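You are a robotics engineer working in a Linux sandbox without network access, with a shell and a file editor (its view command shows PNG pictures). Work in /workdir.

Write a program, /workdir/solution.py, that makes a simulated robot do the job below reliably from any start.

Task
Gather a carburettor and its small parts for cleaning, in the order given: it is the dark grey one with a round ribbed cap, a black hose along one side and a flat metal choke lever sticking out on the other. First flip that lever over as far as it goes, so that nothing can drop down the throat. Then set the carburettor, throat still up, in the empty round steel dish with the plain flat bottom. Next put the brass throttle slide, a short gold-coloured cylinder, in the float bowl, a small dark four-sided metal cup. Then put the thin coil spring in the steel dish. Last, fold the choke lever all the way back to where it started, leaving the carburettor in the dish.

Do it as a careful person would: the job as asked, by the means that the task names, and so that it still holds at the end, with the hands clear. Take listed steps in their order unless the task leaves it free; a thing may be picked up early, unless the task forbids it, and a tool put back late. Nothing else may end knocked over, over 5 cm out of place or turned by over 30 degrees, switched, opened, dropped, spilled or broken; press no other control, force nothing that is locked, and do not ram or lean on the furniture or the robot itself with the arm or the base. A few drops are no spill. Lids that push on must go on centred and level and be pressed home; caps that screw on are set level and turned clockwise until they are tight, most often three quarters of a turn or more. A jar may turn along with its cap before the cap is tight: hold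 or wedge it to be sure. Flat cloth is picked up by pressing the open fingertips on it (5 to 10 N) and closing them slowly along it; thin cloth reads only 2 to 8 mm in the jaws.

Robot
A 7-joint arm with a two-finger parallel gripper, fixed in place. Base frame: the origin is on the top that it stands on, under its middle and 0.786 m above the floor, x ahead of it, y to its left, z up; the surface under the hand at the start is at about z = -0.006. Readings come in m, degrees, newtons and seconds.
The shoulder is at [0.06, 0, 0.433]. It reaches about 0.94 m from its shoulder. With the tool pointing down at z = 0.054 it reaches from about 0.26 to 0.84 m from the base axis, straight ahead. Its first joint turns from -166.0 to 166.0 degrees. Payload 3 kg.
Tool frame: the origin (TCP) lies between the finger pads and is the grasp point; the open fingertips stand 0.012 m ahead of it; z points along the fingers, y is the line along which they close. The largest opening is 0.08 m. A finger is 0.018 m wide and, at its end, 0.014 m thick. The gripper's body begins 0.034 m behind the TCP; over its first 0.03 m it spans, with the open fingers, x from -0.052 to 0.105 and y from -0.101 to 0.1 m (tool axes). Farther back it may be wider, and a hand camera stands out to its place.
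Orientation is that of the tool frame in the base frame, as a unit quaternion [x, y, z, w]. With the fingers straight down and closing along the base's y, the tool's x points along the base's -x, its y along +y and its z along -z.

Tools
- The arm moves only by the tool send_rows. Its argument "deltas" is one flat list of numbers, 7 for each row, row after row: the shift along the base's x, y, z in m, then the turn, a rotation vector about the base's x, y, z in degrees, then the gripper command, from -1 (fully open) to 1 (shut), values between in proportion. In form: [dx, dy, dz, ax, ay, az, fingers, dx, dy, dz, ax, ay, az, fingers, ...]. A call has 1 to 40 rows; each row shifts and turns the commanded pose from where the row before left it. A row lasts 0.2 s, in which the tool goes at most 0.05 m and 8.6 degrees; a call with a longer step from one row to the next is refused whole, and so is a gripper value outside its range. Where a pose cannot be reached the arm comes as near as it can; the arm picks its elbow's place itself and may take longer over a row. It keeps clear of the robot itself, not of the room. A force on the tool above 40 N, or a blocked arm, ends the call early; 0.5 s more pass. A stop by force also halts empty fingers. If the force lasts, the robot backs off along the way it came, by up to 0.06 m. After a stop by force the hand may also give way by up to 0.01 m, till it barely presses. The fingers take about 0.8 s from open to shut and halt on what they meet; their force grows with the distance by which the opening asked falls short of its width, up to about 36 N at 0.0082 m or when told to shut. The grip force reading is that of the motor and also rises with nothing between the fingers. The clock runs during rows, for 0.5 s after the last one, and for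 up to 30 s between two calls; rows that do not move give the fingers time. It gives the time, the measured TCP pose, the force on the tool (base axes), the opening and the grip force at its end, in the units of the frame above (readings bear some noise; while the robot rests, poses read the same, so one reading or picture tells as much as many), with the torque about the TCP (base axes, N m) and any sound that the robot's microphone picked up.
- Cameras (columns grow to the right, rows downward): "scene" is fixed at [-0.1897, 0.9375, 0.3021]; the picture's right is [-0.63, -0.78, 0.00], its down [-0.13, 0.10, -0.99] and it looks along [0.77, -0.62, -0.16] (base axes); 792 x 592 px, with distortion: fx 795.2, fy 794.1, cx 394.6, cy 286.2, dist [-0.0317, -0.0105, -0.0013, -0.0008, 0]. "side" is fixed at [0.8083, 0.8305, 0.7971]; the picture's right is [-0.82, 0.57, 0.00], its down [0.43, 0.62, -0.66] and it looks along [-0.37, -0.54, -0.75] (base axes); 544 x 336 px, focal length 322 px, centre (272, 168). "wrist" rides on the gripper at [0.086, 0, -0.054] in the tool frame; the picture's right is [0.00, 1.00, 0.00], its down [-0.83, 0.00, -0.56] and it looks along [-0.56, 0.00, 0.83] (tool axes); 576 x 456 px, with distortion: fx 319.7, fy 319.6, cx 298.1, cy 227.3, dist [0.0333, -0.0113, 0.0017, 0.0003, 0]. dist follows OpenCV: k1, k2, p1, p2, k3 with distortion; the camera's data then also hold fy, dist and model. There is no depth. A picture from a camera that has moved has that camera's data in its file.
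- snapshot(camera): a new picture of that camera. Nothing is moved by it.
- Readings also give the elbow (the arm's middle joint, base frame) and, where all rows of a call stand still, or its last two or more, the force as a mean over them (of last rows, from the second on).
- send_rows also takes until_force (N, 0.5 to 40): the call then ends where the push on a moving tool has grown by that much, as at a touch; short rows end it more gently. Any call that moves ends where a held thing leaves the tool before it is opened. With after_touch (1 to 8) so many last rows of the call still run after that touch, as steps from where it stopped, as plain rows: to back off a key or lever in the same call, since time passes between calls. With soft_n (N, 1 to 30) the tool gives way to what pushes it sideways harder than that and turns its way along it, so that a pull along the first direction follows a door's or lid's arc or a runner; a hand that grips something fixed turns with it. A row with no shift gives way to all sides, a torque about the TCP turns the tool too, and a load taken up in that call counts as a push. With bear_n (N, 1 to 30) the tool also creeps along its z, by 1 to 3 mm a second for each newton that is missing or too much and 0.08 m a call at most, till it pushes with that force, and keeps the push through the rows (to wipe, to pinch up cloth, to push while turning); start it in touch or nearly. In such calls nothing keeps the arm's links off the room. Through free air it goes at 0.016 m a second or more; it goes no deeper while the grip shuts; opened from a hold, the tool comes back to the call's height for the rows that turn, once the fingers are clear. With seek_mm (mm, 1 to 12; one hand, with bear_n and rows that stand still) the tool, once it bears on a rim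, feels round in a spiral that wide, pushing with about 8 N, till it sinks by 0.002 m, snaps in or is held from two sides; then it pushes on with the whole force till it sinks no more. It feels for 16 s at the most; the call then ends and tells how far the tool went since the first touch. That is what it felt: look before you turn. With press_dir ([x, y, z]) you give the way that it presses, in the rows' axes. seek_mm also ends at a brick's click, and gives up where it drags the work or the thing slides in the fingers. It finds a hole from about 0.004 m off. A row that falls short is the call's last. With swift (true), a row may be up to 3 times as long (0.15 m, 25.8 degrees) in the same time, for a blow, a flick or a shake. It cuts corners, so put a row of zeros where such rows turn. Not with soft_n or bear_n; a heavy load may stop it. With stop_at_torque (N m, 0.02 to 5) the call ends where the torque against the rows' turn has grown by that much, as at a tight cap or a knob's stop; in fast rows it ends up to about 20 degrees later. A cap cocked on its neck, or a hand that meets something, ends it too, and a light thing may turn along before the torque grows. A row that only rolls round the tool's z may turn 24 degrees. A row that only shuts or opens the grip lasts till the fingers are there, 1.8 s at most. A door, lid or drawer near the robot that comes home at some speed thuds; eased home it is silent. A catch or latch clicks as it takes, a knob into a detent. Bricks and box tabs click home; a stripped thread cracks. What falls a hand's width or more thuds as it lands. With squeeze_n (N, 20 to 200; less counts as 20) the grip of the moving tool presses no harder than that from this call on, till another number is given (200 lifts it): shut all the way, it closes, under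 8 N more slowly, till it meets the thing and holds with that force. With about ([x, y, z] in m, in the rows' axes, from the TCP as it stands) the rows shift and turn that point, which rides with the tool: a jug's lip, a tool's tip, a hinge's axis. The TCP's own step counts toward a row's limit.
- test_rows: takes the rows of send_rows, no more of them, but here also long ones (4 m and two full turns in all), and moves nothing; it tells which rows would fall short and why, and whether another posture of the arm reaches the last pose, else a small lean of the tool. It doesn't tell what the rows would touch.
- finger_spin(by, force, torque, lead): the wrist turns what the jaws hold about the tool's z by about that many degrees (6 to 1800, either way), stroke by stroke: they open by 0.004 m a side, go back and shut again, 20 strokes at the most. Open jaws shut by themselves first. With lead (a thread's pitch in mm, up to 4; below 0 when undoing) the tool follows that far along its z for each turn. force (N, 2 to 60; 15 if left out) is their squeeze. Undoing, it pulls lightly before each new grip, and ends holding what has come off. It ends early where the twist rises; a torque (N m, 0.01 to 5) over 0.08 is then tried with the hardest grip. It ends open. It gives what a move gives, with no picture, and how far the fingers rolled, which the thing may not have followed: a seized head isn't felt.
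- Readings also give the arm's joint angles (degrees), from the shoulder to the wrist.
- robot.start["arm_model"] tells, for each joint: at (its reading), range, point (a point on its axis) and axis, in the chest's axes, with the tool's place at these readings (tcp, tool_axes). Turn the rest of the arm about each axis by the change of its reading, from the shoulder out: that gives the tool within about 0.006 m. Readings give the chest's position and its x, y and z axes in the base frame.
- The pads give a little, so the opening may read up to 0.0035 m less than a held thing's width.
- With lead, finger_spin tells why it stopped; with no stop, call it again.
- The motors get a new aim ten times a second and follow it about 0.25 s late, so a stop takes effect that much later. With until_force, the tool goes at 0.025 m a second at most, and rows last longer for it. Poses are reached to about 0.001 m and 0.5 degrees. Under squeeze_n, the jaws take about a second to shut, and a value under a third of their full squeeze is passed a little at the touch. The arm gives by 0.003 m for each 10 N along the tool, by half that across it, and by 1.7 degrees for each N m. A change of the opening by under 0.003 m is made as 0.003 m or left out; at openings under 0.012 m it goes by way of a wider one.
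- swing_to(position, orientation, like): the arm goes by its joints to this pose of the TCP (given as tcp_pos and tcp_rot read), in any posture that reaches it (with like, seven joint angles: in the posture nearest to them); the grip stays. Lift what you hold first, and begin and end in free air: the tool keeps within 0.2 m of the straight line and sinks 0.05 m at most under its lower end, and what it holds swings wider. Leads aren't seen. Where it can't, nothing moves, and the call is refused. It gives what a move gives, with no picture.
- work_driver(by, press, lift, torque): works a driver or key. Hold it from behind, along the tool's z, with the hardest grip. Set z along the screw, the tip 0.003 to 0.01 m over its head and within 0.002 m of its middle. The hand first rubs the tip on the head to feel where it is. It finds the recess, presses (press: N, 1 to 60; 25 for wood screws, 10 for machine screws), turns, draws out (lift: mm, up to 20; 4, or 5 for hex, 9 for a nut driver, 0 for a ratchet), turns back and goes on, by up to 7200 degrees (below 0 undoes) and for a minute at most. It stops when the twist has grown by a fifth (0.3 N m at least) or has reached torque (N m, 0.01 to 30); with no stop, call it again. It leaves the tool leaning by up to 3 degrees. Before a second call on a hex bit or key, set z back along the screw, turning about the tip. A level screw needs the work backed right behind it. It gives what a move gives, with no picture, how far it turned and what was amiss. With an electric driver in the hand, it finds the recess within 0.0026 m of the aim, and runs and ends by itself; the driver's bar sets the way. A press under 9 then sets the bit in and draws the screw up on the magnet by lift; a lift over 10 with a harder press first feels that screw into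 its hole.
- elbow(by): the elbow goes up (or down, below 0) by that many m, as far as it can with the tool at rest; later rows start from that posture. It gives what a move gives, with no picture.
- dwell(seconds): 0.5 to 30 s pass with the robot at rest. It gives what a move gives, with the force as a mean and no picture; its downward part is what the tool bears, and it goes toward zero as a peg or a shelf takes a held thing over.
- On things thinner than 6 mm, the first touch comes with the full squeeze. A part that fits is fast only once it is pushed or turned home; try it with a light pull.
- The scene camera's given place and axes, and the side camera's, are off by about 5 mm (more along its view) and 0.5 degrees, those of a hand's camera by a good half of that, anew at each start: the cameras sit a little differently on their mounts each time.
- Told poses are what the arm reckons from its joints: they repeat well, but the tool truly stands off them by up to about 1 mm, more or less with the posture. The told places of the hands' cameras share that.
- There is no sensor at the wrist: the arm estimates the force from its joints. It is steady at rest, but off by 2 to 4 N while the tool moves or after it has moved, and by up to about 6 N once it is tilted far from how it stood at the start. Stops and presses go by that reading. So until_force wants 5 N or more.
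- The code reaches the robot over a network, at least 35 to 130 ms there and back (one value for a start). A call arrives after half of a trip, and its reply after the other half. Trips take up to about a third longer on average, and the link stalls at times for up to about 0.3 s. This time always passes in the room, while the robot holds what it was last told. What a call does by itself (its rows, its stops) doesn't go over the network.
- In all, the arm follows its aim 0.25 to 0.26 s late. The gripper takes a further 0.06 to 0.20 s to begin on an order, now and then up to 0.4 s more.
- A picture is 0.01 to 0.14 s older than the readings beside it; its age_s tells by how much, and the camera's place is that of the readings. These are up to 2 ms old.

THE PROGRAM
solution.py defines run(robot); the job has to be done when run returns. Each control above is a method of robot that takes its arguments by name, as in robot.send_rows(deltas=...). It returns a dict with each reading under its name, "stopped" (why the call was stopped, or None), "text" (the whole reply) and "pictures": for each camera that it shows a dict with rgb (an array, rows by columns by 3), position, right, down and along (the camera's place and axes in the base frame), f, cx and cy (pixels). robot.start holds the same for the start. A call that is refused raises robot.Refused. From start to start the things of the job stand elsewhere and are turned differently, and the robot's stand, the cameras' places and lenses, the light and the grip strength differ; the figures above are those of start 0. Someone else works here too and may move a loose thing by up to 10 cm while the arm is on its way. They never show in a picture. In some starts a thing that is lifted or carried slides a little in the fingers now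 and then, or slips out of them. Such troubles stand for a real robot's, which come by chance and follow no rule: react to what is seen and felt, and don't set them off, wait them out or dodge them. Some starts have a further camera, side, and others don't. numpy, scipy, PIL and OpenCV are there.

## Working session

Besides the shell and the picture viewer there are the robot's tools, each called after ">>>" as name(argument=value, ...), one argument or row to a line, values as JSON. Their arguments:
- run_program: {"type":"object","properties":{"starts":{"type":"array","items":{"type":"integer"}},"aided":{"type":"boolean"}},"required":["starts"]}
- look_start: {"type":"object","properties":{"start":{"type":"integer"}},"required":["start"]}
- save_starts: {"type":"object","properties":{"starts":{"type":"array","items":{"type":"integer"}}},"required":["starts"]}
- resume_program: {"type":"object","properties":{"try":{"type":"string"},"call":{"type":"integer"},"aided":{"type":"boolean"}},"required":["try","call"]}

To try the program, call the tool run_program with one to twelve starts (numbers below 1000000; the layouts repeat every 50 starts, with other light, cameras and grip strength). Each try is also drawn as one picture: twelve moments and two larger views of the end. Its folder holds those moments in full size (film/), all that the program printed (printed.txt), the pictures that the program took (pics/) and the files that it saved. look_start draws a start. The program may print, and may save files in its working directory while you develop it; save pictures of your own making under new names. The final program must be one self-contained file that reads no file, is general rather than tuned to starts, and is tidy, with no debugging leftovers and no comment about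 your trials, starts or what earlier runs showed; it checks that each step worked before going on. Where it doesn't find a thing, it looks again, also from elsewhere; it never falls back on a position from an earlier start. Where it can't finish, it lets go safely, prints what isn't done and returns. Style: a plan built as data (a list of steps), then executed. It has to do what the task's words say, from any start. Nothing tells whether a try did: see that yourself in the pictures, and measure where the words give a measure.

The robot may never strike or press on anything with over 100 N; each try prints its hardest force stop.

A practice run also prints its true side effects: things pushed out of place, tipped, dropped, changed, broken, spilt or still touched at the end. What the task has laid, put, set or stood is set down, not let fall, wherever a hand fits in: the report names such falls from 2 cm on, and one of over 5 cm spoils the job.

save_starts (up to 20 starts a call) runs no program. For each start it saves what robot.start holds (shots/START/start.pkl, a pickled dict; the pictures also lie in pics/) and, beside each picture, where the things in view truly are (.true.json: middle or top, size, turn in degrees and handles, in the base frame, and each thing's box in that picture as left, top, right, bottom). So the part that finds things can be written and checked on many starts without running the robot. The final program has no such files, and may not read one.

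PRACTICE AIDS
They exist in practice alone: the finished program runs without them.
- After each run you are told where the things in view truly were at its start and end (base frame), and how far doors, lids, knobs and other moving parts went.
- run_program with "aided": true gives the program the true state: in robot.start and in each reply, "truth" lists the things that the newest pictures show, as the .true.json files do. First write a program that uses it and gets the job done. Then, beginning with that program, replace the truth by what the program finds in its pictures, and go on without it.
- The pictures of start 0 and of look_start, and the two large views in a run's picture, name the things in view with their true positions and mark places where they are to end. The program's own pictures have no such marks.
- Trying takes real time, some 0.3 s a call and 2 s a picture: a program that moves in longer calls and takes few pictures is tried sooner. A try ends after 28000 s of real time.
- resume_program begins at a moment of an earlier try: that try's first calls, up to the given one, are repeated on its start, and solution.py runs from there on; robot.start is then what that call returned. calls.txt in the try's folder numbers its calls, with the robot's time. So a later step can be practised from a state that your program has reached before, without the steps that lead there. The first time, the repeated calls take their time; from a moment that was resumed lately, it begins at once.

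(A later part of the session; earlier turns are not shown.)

```bash
cd /workdir && ls && wc -l src/* && cat src/1_head.py src/2_arm.py
```

```text
build.sh
build_aided.sh
dev
log.txt
mont.py
old
pics
runs
shots
solution.py
src
start0
tools_list.py
v
  122 src/1_head.py
  134 src/2_arm.py
  127 src/3a_view.py
  228 src/3b_models.py
  130 src/3c_eyes.py
  345 src/4_job.py
   46 src/5_plan.py
 1132 total
"""Gather a carburettor and its small parts for cleaning.

The job is the list PLAN at the end of this file. Each step looks with the hand camera,
acts, and checks its result; it is repeated a few times before the program gives up.
Lengths are in metres and angles in degrees, unless a name says mm.
"""
from contextlib import suppress
from dataclasses import dataclass, replace
from functools import cached_property
from itertools import combinations, product
from typing import Callable

import cv2
import numpy as np
from scipy.fft import fft2, fftfreq, ifft2, next_fast_len
from scipy.optimize import least_squares
from scipy.spatial.transform import Rotation

# The arm: shoulder to wrist when stretched, wrist to the tool's axis and along it to the TCP.
ARM_SPAN, WRIST_OFFSET, TOOL_LENGTH = 0.719, 0.088, 0.207
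ARM_FOLDED = 0.235               # shoulder to wrist where the arm begins to meet itself
EASY_RADII = (0.38, 0.62)        # from the shoulder, where the tool turns freely
YAW_RANGE = (-110, 200)          # the tool's yaw against the arm's own heading
MAX_OPENING = 0.08
TIP, PAD_HALF_WIDTH, FINGER_THICKNESS = 0.012, 0.009, 0.014
CAMERA_AT = np.array([0.086, 0.0, -0.054])
CAMERA_ALONG = np.array([-0.562, 0.0, 0.827])
TOUCH_FORCE = 6.0
HOVER = 0.09                     # height over a grip or a goal for the last look at it
TRAVEL_HEIGHT = 0.14
BENCH_GUESS = -0.005             # the bench lies just under the robot's foot

# The carburettor: x runs from its middle to the cap, y to the hose, z up from its foot.
THROAT = np.array([-0.0068, 0.0037, 0.072])
THROAT_WIDTH = 0.032
PIVOT = np.array([0.0275, -0.0143, 0.057])
LEVER_HEADING, LEVER_TRAVEL, LEVER_GRIP_RADIUS = -106.0, 50.0, 0.032
DISH_RADIUS, DISH_RIM, DISH_FLOOR = 0.075, 0.042, 0.014
DISH_MIDDLE = np.array([0.0, -0.008, 0.0])       # seen from the carburettor once it is in the dish
BOWL_INSIDE, BOWL_RIM, BOWL_FLOOR = np.array([0.047, 0.042]), 0.024, 0.0035
SLIDE_LENGTH, SLIDE_WIDTH = 0.037, 0.017
SPRING_LENGTH, SPRING_WIDTH, SPRING_PITCH = 0.059, 0.0105, 0.00462


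class Setback(Exception):
    """An attempt at a step did not work out."""


def wrap(angle):
    return (angle + 180.0) % 360.0 - 180.0


def heading(angle):
    return np.array([np.cos(np.radians(angle)), np.sin(np.radians(angle)), 0.0])


def up(height):
    return np.array([0.0, 0.0, height])


def apart(a, b):
    return float(np.hypot(a[0] - b[0], a[1] - b[1]))


def box(xs, ys, zs):
    return np.array(list(product(xs, ys, zs)), float)


@dataclass(frozen=True)
class Place:
    """Where a thing is: the middle of its foot and the heading of its long axis."""
    at: np.ndarray
    yaw: float

    @property
    def axes(self):
        return np.array([heading(self.yaw), heading(self.yaw + 90), up(1)])

    def point(self, own):
        return self.at + np.asarray(own) @ self.axes

    def own(self, point):
        return (point - self.at) @ self.axes.T


@dataclass(frozen=True)
class Pose:
    """A tool pose. The camera looks towards yaw; a positive pitch raises the camera's side."""
    at: np.ndarray
    yaw: float
    pitch: float = 0.0
    roll: float = 0.0

    @cached_property
    def rotation(self):
        return Rotation.from_euler("ZXY", [self.yaw, self.roll, self.pitch + 180], degrees=True)

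    def point(self, own):
        return self.at + self.rotation.apply(own)

    def own(self, point):
        return self.rotation.apply(point - self.at, inverse=True)

    def moved(self, shift):
        return replace(self, at=self.at + shift)

    def is_near(self, other):
        turn = np.degrees((self.rotation * other.rotation.inv()).magnitude())
        return np.linalg.norm(self.at - other.at) < 0.002 and turn < 1

    def putting(self, own, target):
        """The pose of the same orientation that has the tool's point `own` at `target`."""
        return self.moved(target - self.point(own))


@dataclass(frozen=True)
class Option:
    """One of several ways to do something: the tool's poses, and how wide the jaws open for it."""
    cost: float
    way: list
    opening: float = 0.0


# ---------------------------------------------------------------- moving

class Arm:
    """Moves the tool by poses and keeps the latest readings."""

    def __init__(self, robot):
        self.robot = robot
        self.reading = robot.start
        self.width = robot.start["opening"]
        self.shoulder = np.add(robot.start["chest position"], robot.start["arm_model"]["point"][1])

    @property
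    def pose(self):
        upright = Rotation.from_quat(self.reading["tcp_rot"]) * Rotation.from_quat([0, 1, 0, 0])
        yaw, roll, pitch = upright.as_euler("ZXY", degrees=True)
        return Pose(np.array(self.reading["tcp_pos"]), yaw, pitch, roll)

    @property
    def opening(self):
        return self.reading["opening"]

    def bearing(self, point):
        return np.degrees(np.arctan2(point[1] - self.shoulder[1], point[0] - self.shoulder[0]))

    def twist(self, pose):
        """The pose's yaw against the arm's heading, counted the way the last joint can turn."""
        middle = np.mean(YAW_RANGE)
        return middle + wrap(pose.yaw - self.bearing(pose.at) - middle)

    def spare_twist(self, pose):
        return min(self.twist(pose) - YAW_RANGE[0], YAW_RANGE[1] - self.twist(pose))

    def spare_reach(self, pose):
        """How far the arm is from being stretched out or folded up."""
        x, y, z = -pose.own(self.shoulder)
        span = np.hypot(np.hypot(x, y) - WRIST_OFFSET, z - TOOL_LENGTH)
        return min(ARM_SPAN - span, span - ARM_FOLDED)

    def strain(self, *poses):
        """A cost for coming near the arm's limits; infinite beyond them."""
        twist, reach = min(map(self.spare_twist, poses)), min(map(self.spare_reach, poses))
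        if twist < 0 or reach < 0:
            return np.inf
        return max(0.0, 25 - twist) / 25 + max(0.0, 0.008 - reach) / 0.004

    def between(self, start, end, share):
        """A pose on the way from start to end, which curves round the robot's own body."""
        def terms(pose):
            return np.array([self.bearing(pose.at), apart(pose.at, self.shoulder), pose.at[2],
                             self.twist(pose), pose.pitch, pose.roll])
        bearing, radius, z, twist, pitch, roll = (1 - share) * terms(start) + share * terms(end)
        at = self.shoulder * [1, 1, 0] + radius * heading(bearing) + up(z)
        return Pose(at, bearing + twist, pitch, roll)

    def rows(self, poses, step, turn):
        rows, start = [], self.pose
        for end in poses:
            count = 1
            while True:
                way = [self.between(start, end, share) for share in np.linspace(0, 1, count + 1)]
                shifts = np.diff([pose.at for pose in way], axis=0)
                turns = np.array([(b.rotation * a.rotation.inv()).as_rotvec(degrees=True)
                                  for a, b in zip(way, way[1:])])
                excess = max(np.linalg.norm(shifts, axis=1).max() / step,
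                             np.linalg.norm(turns, axis=1).max() / turn)
                if excess <= 1:
                    break
                count = int(np.ceil(count * excess))
            rows += [[*shift, *spin, self.fingers()] for shift, spin in zip(shifts, turns)]
            start = end
        return rows

    def fingers(self):
        return float(np.clip(1 - 2 * self.width / MAX_OPENING, -1, 1))

    def send(self, rows, **options):
        """Runs the rows; tells whether they were stopped."""
        for first in range(0, len(rows), 40):
            self.reading = self.robot.send_rows(deltas=np.ravel(rows[first:first + 40]).tolist(), **options)
            if self.reading["stopped"]:
                return True
        return False

    def reaches(self, *poses):
        rows = self.rows(poses, step=0.15, turn=45)
        return "in reach" in self.robot.test_rows(deltas=np.ravel(rows).tolist())["text"]

    def move(self, *poses, step=0.045, turn=8.0):
        if self.send(self.rows(poses, step, turn)):
            raise Setback(f"a move was stopped ({self.reading['stopped']})")
        if np.linalg.norm(self.pose.at - poses[-1].at) > 0.008:
            raise Setback("the arm fell short of a pose")

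    def feel(self, *poses, step=0.003):
        """Moves slowly until something is touched; tells whether that happened."""
        return self.send(self.rows(poses, step, turn=4.0), until_force=TOUCH_FORCE)

    def rise(self, height, step=0.03):
        self.move(self.pose.moved(up(height)), step=step)

    def route(self, pose, height):
        """The way to a pose that crosses the bench no lower than `height`."""
        start, end = (one.moved(up(max(0.0, height - one.at[2]))) for one in (self.pose, pose))
        way = [start, end, pose]
        spare = [self.spare_reach(self.between(start, end, share)) for share in np.linspace(0, 1, 12)]
        if min(spare) < min(spare[0], spare[-1], 0.02) - 0.001:
            way[1:1] = [self.eased(start), self.eased(end)]
        return [b for a, b in zip([self.pose] + way, way) if b is pose or not a.is_near(b)]

    def eased(self, pose):
        radius = apart(pose.at, self.shoulder)
        return pose.moved((np.clip(radius, *EASY_RADII) - radius) * heading(self.bearing(pose.at)))

    def travel(self, pose, height=TRAVEL_HEIGHT):
        pace = 0.7 if self.width == 0 else 1.0
        self.move(*self.route(pose, height), step=0.045 * pace, turn=8.0 * pace)

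    def choose(self, options, height=TRAVEL_HEIGHT):
        """The cheapest option whose way the arm can go, if there is one."""
        def cost(option):
            turn = abs(self.twist(option.way[0]) - self.twist(self.pose))
            return option.cost + self.strain(*option.way) + turn / 500

        ranked = sorted(((cost(option), option) for option in options), key=lambda pair: pair[0])
        for total, option in ranked[:40]:
            if np.isfinite(total) and self.reaches(*self.route(option.way[0], height), *option.way[1:]):
                return option
        return None

    def grip(self, width):
        self.width = width
        self.send([[0.0] * 6 + [self.fingers()]])
```

```bash
cd /workdir && cat src/3a_view.py src/3b_models.py
```

```text
# ---------------------------------------------------------------- pictures

def blur(image, sigma):
    return cv2.GaussianBlur(image, (0, 0), sigma)


@dataclass(frozen=True)
class View:
    """A picture of the hand camera. `mount` shifts and turns the camera from its told place."""
    picture: dict
    tool: Pose
    opening: float
    clear: np.ndarray        # 1 where neither the fingers nor their load hide the scene
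    mount: np.ndarray

    @property
    def told_axes(self):
        return np.array([self.picture[axis] for axis in ("right", "down", "along")])

    @property
    def axes(self):
        return Rotation.from_rotvec(self.mount[3:]).as_matrix() @ self.told_axes

    @property
    def at(self):
        return self.picture["position"] + self.mount[:3] @ self.told_axes

    @property
    def lens(self):
        fx, cx, cy = (self.picture[key] for key in ("f", "cx", "cy"))
        matrix = np.array([[fx, 0, cx], [0, self.picture.get("fy", fx), cy], [0, 0, 1]])
        return matrix, np.array(self.picture.get("dist", np.zeros(5)), float)

    def pixels(self, points):
        matrix, (k1, k2, p1, p2, k3) = self.lens
        seen = (points - self.at) @ self.axes.T
        x, y = np.moveaxis(np.clip(seen[..., :2] / np.maximum(seen[..., 2:], 1e-6), -3, 3), -1, 0)
        r2 = np.minimum(x * x + y * y, 2.0)
        scale = 1 + r2 * (k1 + r2 * (k2 + r2 * k3)) + 2 * p1 * y + 2 * p2 * x
        return np.stack([x * scale + p2 * r2, y * scale + p1 * r2], -1) * matrix.diagonal()[:2] + matrix[:2, 2]

    def points(self, pixels, z):
        """Where the pixels' rays meet the level plane at height z."""
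        flat = cv2.undistortPoints(np.reshape(pixels, (-1, 1, 2)), *self.lens)[:, 0]
        rays = np.column_stack([flat, np.ones(len(flat))]) @ self.axes
        return self.at + rays * (z - self.at[2]) / rays[:, 2:]

    def sample(self, points):
        """The colours at a grid of points, and which of the points can be seen."""
        pixels = self.pixels(points).astype(np.float32)
        colours = cv2.remap(self.picture["rgb"], pixels, None, cv2.INTER_LINEAR, borderMode=cv2.BORDER_REPLICATE)
        return colours.astype(np.float32), cv2.remap(self.clear, pixels, None, cv2.INTER_NEAREST)

    def plan(self, middle, cells, cell):
        """The level plane through `middle` as if seen from above: columns along x, rows along y."""
        x, y = np.meshgrid(*2 * [cell * np.arange(-cells, cells + 1)])
        return self.sample(middle + np.dstack([x, y, 0 * x]))


def take_view(picture, tool, opening, mount, load=()):
    """A view with the fingers and their load (solids given by their corners, tool frame) blanked out."""
    view = View(picture, tool, opening, np.ones(picture["rgb"].shape[:2], np.uint8), mount)
    pad = box((-0.0115, 0.0115), opening / 2 + np.array([-0.002, 0.017]), (-0.006, 0.012))
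    arm = np.vstack([pad[::2], pad[::2] + [0, 0.01, -0.03]])
    for solid in (pad, arm, pad * [1, -1, 1], arm * [1, -1, 1], *load):
        cv2.fillConvexPoly(view.clear, cv2.convexHull(view.pixels(tool.point(solid)).astype(np.int32)), 0)
    return view


def pad_corners(view):
    """The corners of the black finger pads, and the pixels at which the view shows them."""
    inner, outer, front, tip, heel = view.opening / 2 + 0.002, view.opening / 2 + 0.01, 0.0075, 0.011, -0.004
    corners = np.array([[front, inner, tip], [front, outer, tip], [front, outer, heel], [-front, outer - 0.0005, heel]])
    border = np.vstack([np.linspace(a, b, 12)[1:-1] for a, b in zip(corners, corners[1:])])
    outward = np.repeat([[0, 0, 1.4], [0, 1, 0], [0, 1, 0]], 10, axis=0)

    def both(points):
        return view.tool.point(np.vstack([points, points * [1, -1, 1]]))

    shift = np.zeros(3)
    for step, reach in ((0.001, 0.001), (0.0002, 0.0003)):
        shifts = shift + step * box(*3 * [range(-12, 13)])
        on, off = (np.log(view.sample(both(border + side * reach * outward) + shifts[:, None])[0].mean(2) + 10)
                   for side in (-1, 1))
        shift = shifts[np.tanh(off - on).mean(1).argmax()]
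    return both(corners), view.pixels(both(corners) + shift)


def shared_marks(first, second, middle):
    """Pixels of the two views that show the same marks of the bench round `middle`."""
    cells, cell, half, play = 190, 0.001, 16, 26
    (a, a_clear), (b, b_clear) = (view.plan(middle, cells, cell) for view in (first, second))
    a, b = (blur(grey, 1.2) - blur(grey, 6) for grey in (np.log(a.mean(2) + 10), np.log(b.mean(2) + 10)))
    pairs = []
    for row, column in product(range(half + play, 2 * cells - half - play, 20), repeat=2):
        patch, window = (np.s_[row - n:row + n + 1, column - n:column + n + 1] for n in (half, half + play))
        if not (a_clear[patch].all() and b_clear[patch].all()):
            continue
        likeness = cv2.matchTemplate(b[window], a[patch], cv2.TM_CCOEFF_NORMED)
        _, best, _, where = cv2.minMaxLoc(cv2.resize(likeness, None, fx=5, fy=5, interpolation=cv2.INTER_CUBIC))
        if best > 0.7:
            mark = middle + cell * np.array([column - cells, row - cells, 0])
            shift = cell * np.append((np.array(where) - 2) / 5 - play, 0)
            pairs.append([first.pixels(mark), second.pixels(mark + shift)])
    return np.reshape(pairs, (-1, 2, 2))


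def calibrate(views, middle):
    """The camera's mount and the bench's height that fit the finger pads and the bench's marks."""
    corners, corner_pixels = pad_corners(views[0])
    matches = [(a, b, shared_marks(a, b, middle)) for a, b in combinations(views, 2)]
    matches = [match for match in matches if len(match[2])]
    spread = np.array([0.003] * 3 + [0.005] * 3 + [0.005])

    def misfit(terms, tolerance):
        mount, bench = terms[:6] * spread[:6], middle[2] + terms[6] * spread[6]
        parts = [terms, 5 * np.ravel(replace(views[0], mount=mount).pixels(corners) - corner_pixels)]
        for a, b, pairs in matches:
            gaps = replace(b, mount=mount).pixels(replace(a, mount=mount).points(pairs[:, 0], bench)) - pairs[:, 1]
            parts.append(np.ravel(gaps / np.hypot(1, np.linalg.norm(gaps, axis=1, keepdims=True) / tolerance)))
        return np.concatenate(parts)

    terms = np.zeros(7)
    for tolerance in (10, 1):
        terms = least_squares(misfit, terms, args=(tolerance,)).x
    return terms[:6] * spread[:6], middle[2] + terms[6] * spread[6]

# ---------------------------------------------------------------- how the things look

@dataclass(frozen=True)
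class Mark:
    """Points of a thing at which a cue is expected, or, with a weight below 0, not expected."""
    cue: str
    weight: float
    spots: np.ndarray        # x + iy in the thing's own frame
    heights: np.ndarray
    normals: np.ndarray      # x + iy across an edge, or along a coil

    def factors(self, yaw):
        turned = (self.normals * np.exp(1j * np.radians(yaw))).conj() ** 2
        return self.weight / len(self.spots) * (turned if self.cue in ("edge", "coil") else abs(turned))


def outline(weight, height_mm, *lines_mm, cue="edge"):
    """A mark along level lines, each given by its corners."""
    spots, normals = [], []
    for line in lines_mm:
        for a, b in zip(line, line[1:]):
            count = int(np.ceil(abs(b - a) / 2))
            spots += [a + (b - a) * (step + 0.5) / count for step in range(count)]
            normals += [1j * (b - a) / abs(b - a)] * count
    return Mark(cue, weight, np.array(spots) / 1000, np.full(len(spots), height_mm / 1000), np.array(normals))


def patch(cue, weight, height_mm, xs_mm, ys_mm, normal=1, radius_mm=0.0):
    """A mark on a grid, which arches over a cylinder along x if that has a radius."""
    x, y, _ = box(xs_mm, ys_mm, (0,)).T
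    heights = height_mm + np.sqrt(np.maximum(0.0, radius_mm ** 2 - y ** 2))
    return Mark(cue, weight, (x + 1j * y) / 1000, heights / 1000, np.full(len(x), normal, complex))


def circle(radius, middle=0j):
    return middle + radius * np.exp(2j * np.pi * np.linspace(0, 1, int(radius) + 12))


def rounded(half_x, half_y, radius):
    quarter = complex(half_x - radius, half_y - radius) + radius * np.exp(0.5j * np.pi * np.linspace(0, 1, 6))
    half = np.append(quarter, -quarter.conj()[::-1])
    return np.concatenate([half, -half, half[:1]])


@dataclass(frozen=True, eq=False)
class Thing:
    name: str
    period: int              # the turn after which it looks the same; 0 if it is round
    width: float             # between the jaws
    bulk: tuple              # blocks in mm: middle x and y, half sizes, corner radius, bottom and top
    marks: tuple             # weighted so that a score of 1 or more means the thing is there

    def solids(self, place):
        return [place.point(box((x - dx, x + dx), (y - dy, y + dy), (bottom, top)) / 1000)
                for x, y, dx, dy, _, bottom, top in self.bulk]

    def clearance(self, place, points):
        """The least distance from the thing of points that come down from above."""
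        own, least = place.own(points) * 1000, np.inf
        for x, y, dx, dy, radius, _, top in self.bulk:
            beyond = abs(own[:, :2] - [x, y]) - [dx - radius, dy - radius]
            aside = np.linalg.norm(np.maximum(beyond, 0), axis=1) + np.minimum(beyond.max(1), 0) - radius
            least = min(least, np.maximum(aside, own[:, 2] - top).min())
        return least / 1000


RING = complex(*THROAT[:2]) * 1000
CARBURETTOR = Thing("carburettor", 360, THROAT_WIDTH, (
    (-37, 0, 18, 35, 5, 0, 56), (10, -2, 35, 32, 10, 10, 60), (53, 3.5, 13, 19, 5, 12, 52),
    (-18, 37, 37, 6, 5, 52, 66), (-7, 3.5, 17, 17, 17, 0, 72), (34, -38, 22, 19, 10, 54, 60),
), (
    outline(0.48, 71.5, circle(15.3, RING), circle(12.2, RING)),
    outline(0.06, 62, (-49 + 41j, -20 + 40.5j)),
    outline(0.12, 58.5, (-49 + 35.7j, -20 + 37.2j, -5 + 36.3j)),
    outline(0.18, 56.5, (36.6 + 19.5j, 42 + 8j, 43.8 - 2j, 36.8 - 26j), (38.5 - 4j, 33.2 - 25j)),
    outline(0.1, 59.5, (27.8 + 10j, 30.5 - 2j), (11 + 23.4j, 29 + 17.7j)),
    outline(0.28, 54.5, (-27 - 26j, -27.2 + 24j), (-37 - 32.8j, -21 - 32j), (-8 + 27.2j, 12 + 26.8j)),
    outline(0.16, 50, (-33 - 26j, -33 + 24j), (-49.7 - 22j, -49.7 + 24j)),
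    patch("edge", 0.15, 30, (51, 54, 57), range(-12, 20, 2), 1j, 18),
    patch("grey", 0.2, 45, range(-44, 57, 10), range(-15, 22, 9)),
))
LEVER = outline(1.0, 58.7, (10 + 4.2j, 40 + 2j), (10 - 4.3j, 40 - 2j))
DISH = Thing("steel dish", 0, 0.0, ((0, 0, 76, 76, 76, 0, 42),), (
    outline(1.4, 42, circle(74.5), circle(70.5)),
    outline(0.65, 14, circle(62.5)),
    outline(0.2, 28, circle(20), circle(45), cue="grey"),
    outline(-0.3, 42, circle(81)),
))
BOWL = Thing("float bowl", 180, 0.0, ((0, 0, 34, 32, 14, 0, 24),), (
    outline(0.8, 24, rounded(23.3, 20.5, 9)),
    outline(0.5, 24, rounded(28, 25.3, 13)),
    outline(0.55, 24, circle(2, 30.3 + 14.3j), circle(2, -30.3 - 14.3j)),
    outline(0.3, 24, rounded(19, 16, 6), cue="dark"),
    outline(-0.5, 20, rounded(42, 40, 20), cue="busy"),
))
SLIDE = Thing("throttle slide", 180, SLIDE_WIDTH, ((0, 0, 20, 10, 2, -1, 18),), (
    patch("edge", 0.95, 8.5, range(-15, 16, 3), range(-8, 9), 1j, 8.5),
    patch("edge", -0.25, 8.5, (-30, -26, -22, -19, 19, 22, 26, 30), range(-8, 9, 2), 1j, 8.5),
    patch("edge", 0.22, 8.5, (-18.3, 18.3), range(-5, 6), 1, 8.5),
    patch("brass", 0.38, 8.5, range(-15, 16, 3), range(-6, 7, 2), 1, 8.5),
    patch("gleam", 0.42, 8.5, range(-16, 17, 2), range(-4, 5, 2), 1, 8.5),
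    outline(-0.32, 8.5, rounded(22, 11, 4), cue="gleam"),
    outline(-0.5, 4, rounded(33, 21, 15), cue="busy"),
))
SPRING = Thing("spring", 180, SPRING_WIDTH, ((0, 0, 31, 6, 2, 0, 11),), (
    patch("coil", 3.2, 5, range(-26, 27, 2), (-4, -2, 0, 2, 4)),
    patch("coil", -0.6, 5, range(-26, 27, 2), (-12, -9, 9, 12)),
    patch("edge", 0.3, 5, range(-29, 30), (-3, -1, 1, 3)),
    patch("busy", 1.4, 5, range(-29, 30), (-4, -2, 0, 2, 4)),
    patch("busy", -1.2, 5, range(-28, 29, 2), (-10, -8, 8, 10)),
    patch("busy", -0.3, 5, (-37, -35, -33, 33, 35, 37), (-4, -2, 0, 2, 4)),
))


@dataclass(frozen=True)
class Sighting:
    place: Place
    score: float


def ramp(value, low, high):
    return np.clip((value - low) / (high - low), 0, 1)


def coil_cue(light, cell):
    """How purely the brightness ripples at the spring's pitch, with the ripple's doubled direction."""
    mm = cv2.resize(light, None, fx=cell / 0.001, fy=cell / 0.001, interpolation=cv2.INTER_AREA)
    detail = mm - blur(mm, 1.5)
    spectrum = fft2(detail / np.sqrt(blur(detail ** 2, 2.0) + 0.01 ** 2), [next_fast_len(n) for n in mm.shape])
    waves = (fftfreq(spectrum.shape[1]) + 1j * fftfreq(spectrum.shape[0])[:, None]).astype(np.complex64)
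    cue = np.zeros(mm.shape, np.complex64)
    for direction in np.exp(1j * np.radians(range(0, 180, 15))).astype(np.complex64):
        off = waves / direction - 0.001 / SPRING_PITCH
        band = np.exp(-2 * np.pi ** 2 * np.minimum((8 * off.real) ** 2 + (1.3 * off.imag) ** 2, 1))
        strength = 2 * abs(ifft2(spectrum * band)[:mm.shape[0], :mm.shape[1]]) ** 2
        cue = np.where(strength > abs(cue), strength * direction ** 2, cue)
    return cv2.resize(np.dstack([cue.real, cue.imag]), light.shape[::-1])


class Overhead:
    """A view redrawn as if the camera had looked straight down, and the cues in it."""

    def __init__(self, view, bench, least_seen=0.7):
        self.least_seen = least_seen
        self.foot, self.eye, self.bench = complex(*view.at[:2]), view.at[2], bench
        self.cell = max(0.0004, (self.eye - bench) / 280)
        self.cells = int(1.8 * (self.eye - bench) / self.cell)
        colours, clear = view.plan(np.append(view.at[:2], bench), self.cells, self.cell)
        column, row, columns, rows = cv2.boundingRect(clear)
        self.corner = self.foot + self.cell * complex(column - self.cells, row - self.cells)
        colours, clear = (layer[row:row + rows, column:column + columns] for layer in (colours, clear))
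        clear = cv2.erode(clear, np.ones((5, 5), np.uint8)).astype(np.float32)
        light = blur(np.log(colours + 12), 0.6)
        dx, dy = cv2.Scharr(light, -1, 1, 0, scale=1 / 32), cv2.Scharr(light, -1, 0, 1, scale=1 / 32)
        xx, xy, yy = (blur(cv2.transform(a * b, np.full((1, 3), 1 / 3)), 0.6) for a, b in ((dx, dx), (dx, dy), (dy, dy)))
        red, green, blue = cv2.split(blur(light, 1.0))
        energy = xx + yy + 0.035 ** 2
        cues = {"edge": np.dstack([xx - yy, 2 * xy]) / energy[..., None],
                "busy": (xx + yy) / energy,
                "grey": ramp(abs(red - blue), 0.45, 0.2),
                "dark": ramp(red - np.median(red[::4, ::4][clear[::4, ::4] > 0]), -0.2, -0.7),
                "brass": ramp(green - blue, 0.15, 0.3) * ramp((red - green) / np.maximum(green - blue, 0.01), 1.0, 0.5),
                "gleam": np.tanh((green - blur(green, 0.008 / self.cell)) / 0.25),
                "clear": clear}
        self.cues = {name: (cue.T * clear.T).T for name, cue in cues.items()}
        self.light, self.pooled = light.mean(2), {}

    def read(self, cue, spots, heights, spread):
        """A cue, smoothed over `spread`, at a grid of points given as x + iy and z."""
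        if cue == "coil" and cue not in self.cues:
            self.cues[cue] = coil_cue(self.light, self.cell) * self.cues["clear"][..., None]
        if (cue, spread) not in self.pooled:
            self.pooled[cue, spread] = blur(self.cues[cue], spread / self.cell)
        on_bench = self.foot + (spots - self.foot) * (self.eye - self.bench) / (self.eye - heights)
        cells = ((on_bench - self.corner) / self.cell).astype(np.complex64)
        values = cv2.remap(self.pooled[cue, spread], cells.real.copy(), cells.imag.copy(), cv2.INTER_LINEAR)
        return values.view(np.complex64)[..., 0] if values.ndim == 3 else values

    def parts(self, marks, middles, yaws, z, spread):
        for mark in marks:
            spots = middles[:, None] + mark.spots * np.exp(1j * np.radians(yaws))[:, None]
            values = self.read(mark.cue, spots, z + mark.heights, spread)
            seen = self.read("clear", spots, z + mark.heights, spread).mean(1)
            doubt = 0.5 * min(0.0, mark.weight) * (1 - seen)
            yield (values * mark.factors(yaws[:, None])).real.sum(1) / np.maximum(seen, self.least_seen) + doubt

    def refine(self, thing, place):
        """The best fit of the thing near a place."""
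        pose = np.array([*place.at[:2], place.yaw])
        steps = box(range(-2, 3), range(-2, 3), range(-2, 3) if thing.period else (0,))
        for step in (0.0012, 0.0006, 0.0003, 0.00015):
            x, y, yaw = (pose + steps * [step, step, 2200 * step]).T
            scores = sum(self.parts(thing.marks, x + 1j * y, yaw, place.at[2], 0.0006))
            best = scores.argmax()
            pose = np.array([x[best], y[best], yaw[best]])
        return Sighting(Place(np.append(pose[:2], place.at[2]), pose[2]), scores[best])

    def lever_angle(self, carburettor):
        angles = np.arange(-8, LEVER_TRAVEL + 8, 0.5)
        pivots = np.full(len(angles), complex(*carburettor.point(PIVOT)[:2]))
        scores = sum(self.parts([LEVER], pivots, carburettor.yaw + LEVER_HEADING + angles, carburettor.at[2], 0.0006))
        return angles[scores.argmax()]

    def search(self, thing, around, radius, count=4):
        """The best fits of the thing standing as high as `around` and within `radius` of it."""
        cell = 0.0025
        size = next_fast_len(int(2 * (radius + 0.085) / cell))
        x, y = np.meshgrid(*2 * [cell * (np.arange(size) - size // 2)])
        grid = complex(*around[:2]) + x + 1j * y
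        spectra = [fft2(self.read(mark.cue, grid, around[2] + mark.heights.mean(), 0.0013)) for mark in thing.marks]
        yaws, scores = range(0, thing.period or 1, 9), []
        for yaw in yaws:
            total = 0
            for mark, spectrum in zip(thing.marks, spectra):
                offsets = np.round(-mark.spots * np.exp(1j * np.radians(yaw)) / cell)
                kernel = np.zeros((size, size), np.complex64)
                np.add.at(kernel, (offsets.imag.astype(int), offsets.real.astype(int)), mark.factors(yaw))
                total = total + spectrum * fft2(kernel)
            scores.append(ifft2(total).real)
        best, turn = np.max(scores, 0) - (np.hypot(x, y) > radius), np.argmax(scores, 0)
        sightings = []
        for _ in range(count):
            peak = np.unravel_index(best.argmax(), best.shape)
            best[abs(grid - grid[peak]) < 0.012] = -1
            at = np.array([grid[peak].real, grid[peak].imag, around[2]])
            sightings.append(self.refine(thing, Place(at, yaws[turn[peak]])))
        return sorted(sightings, key=lambda sighting: -sighting.score)
```

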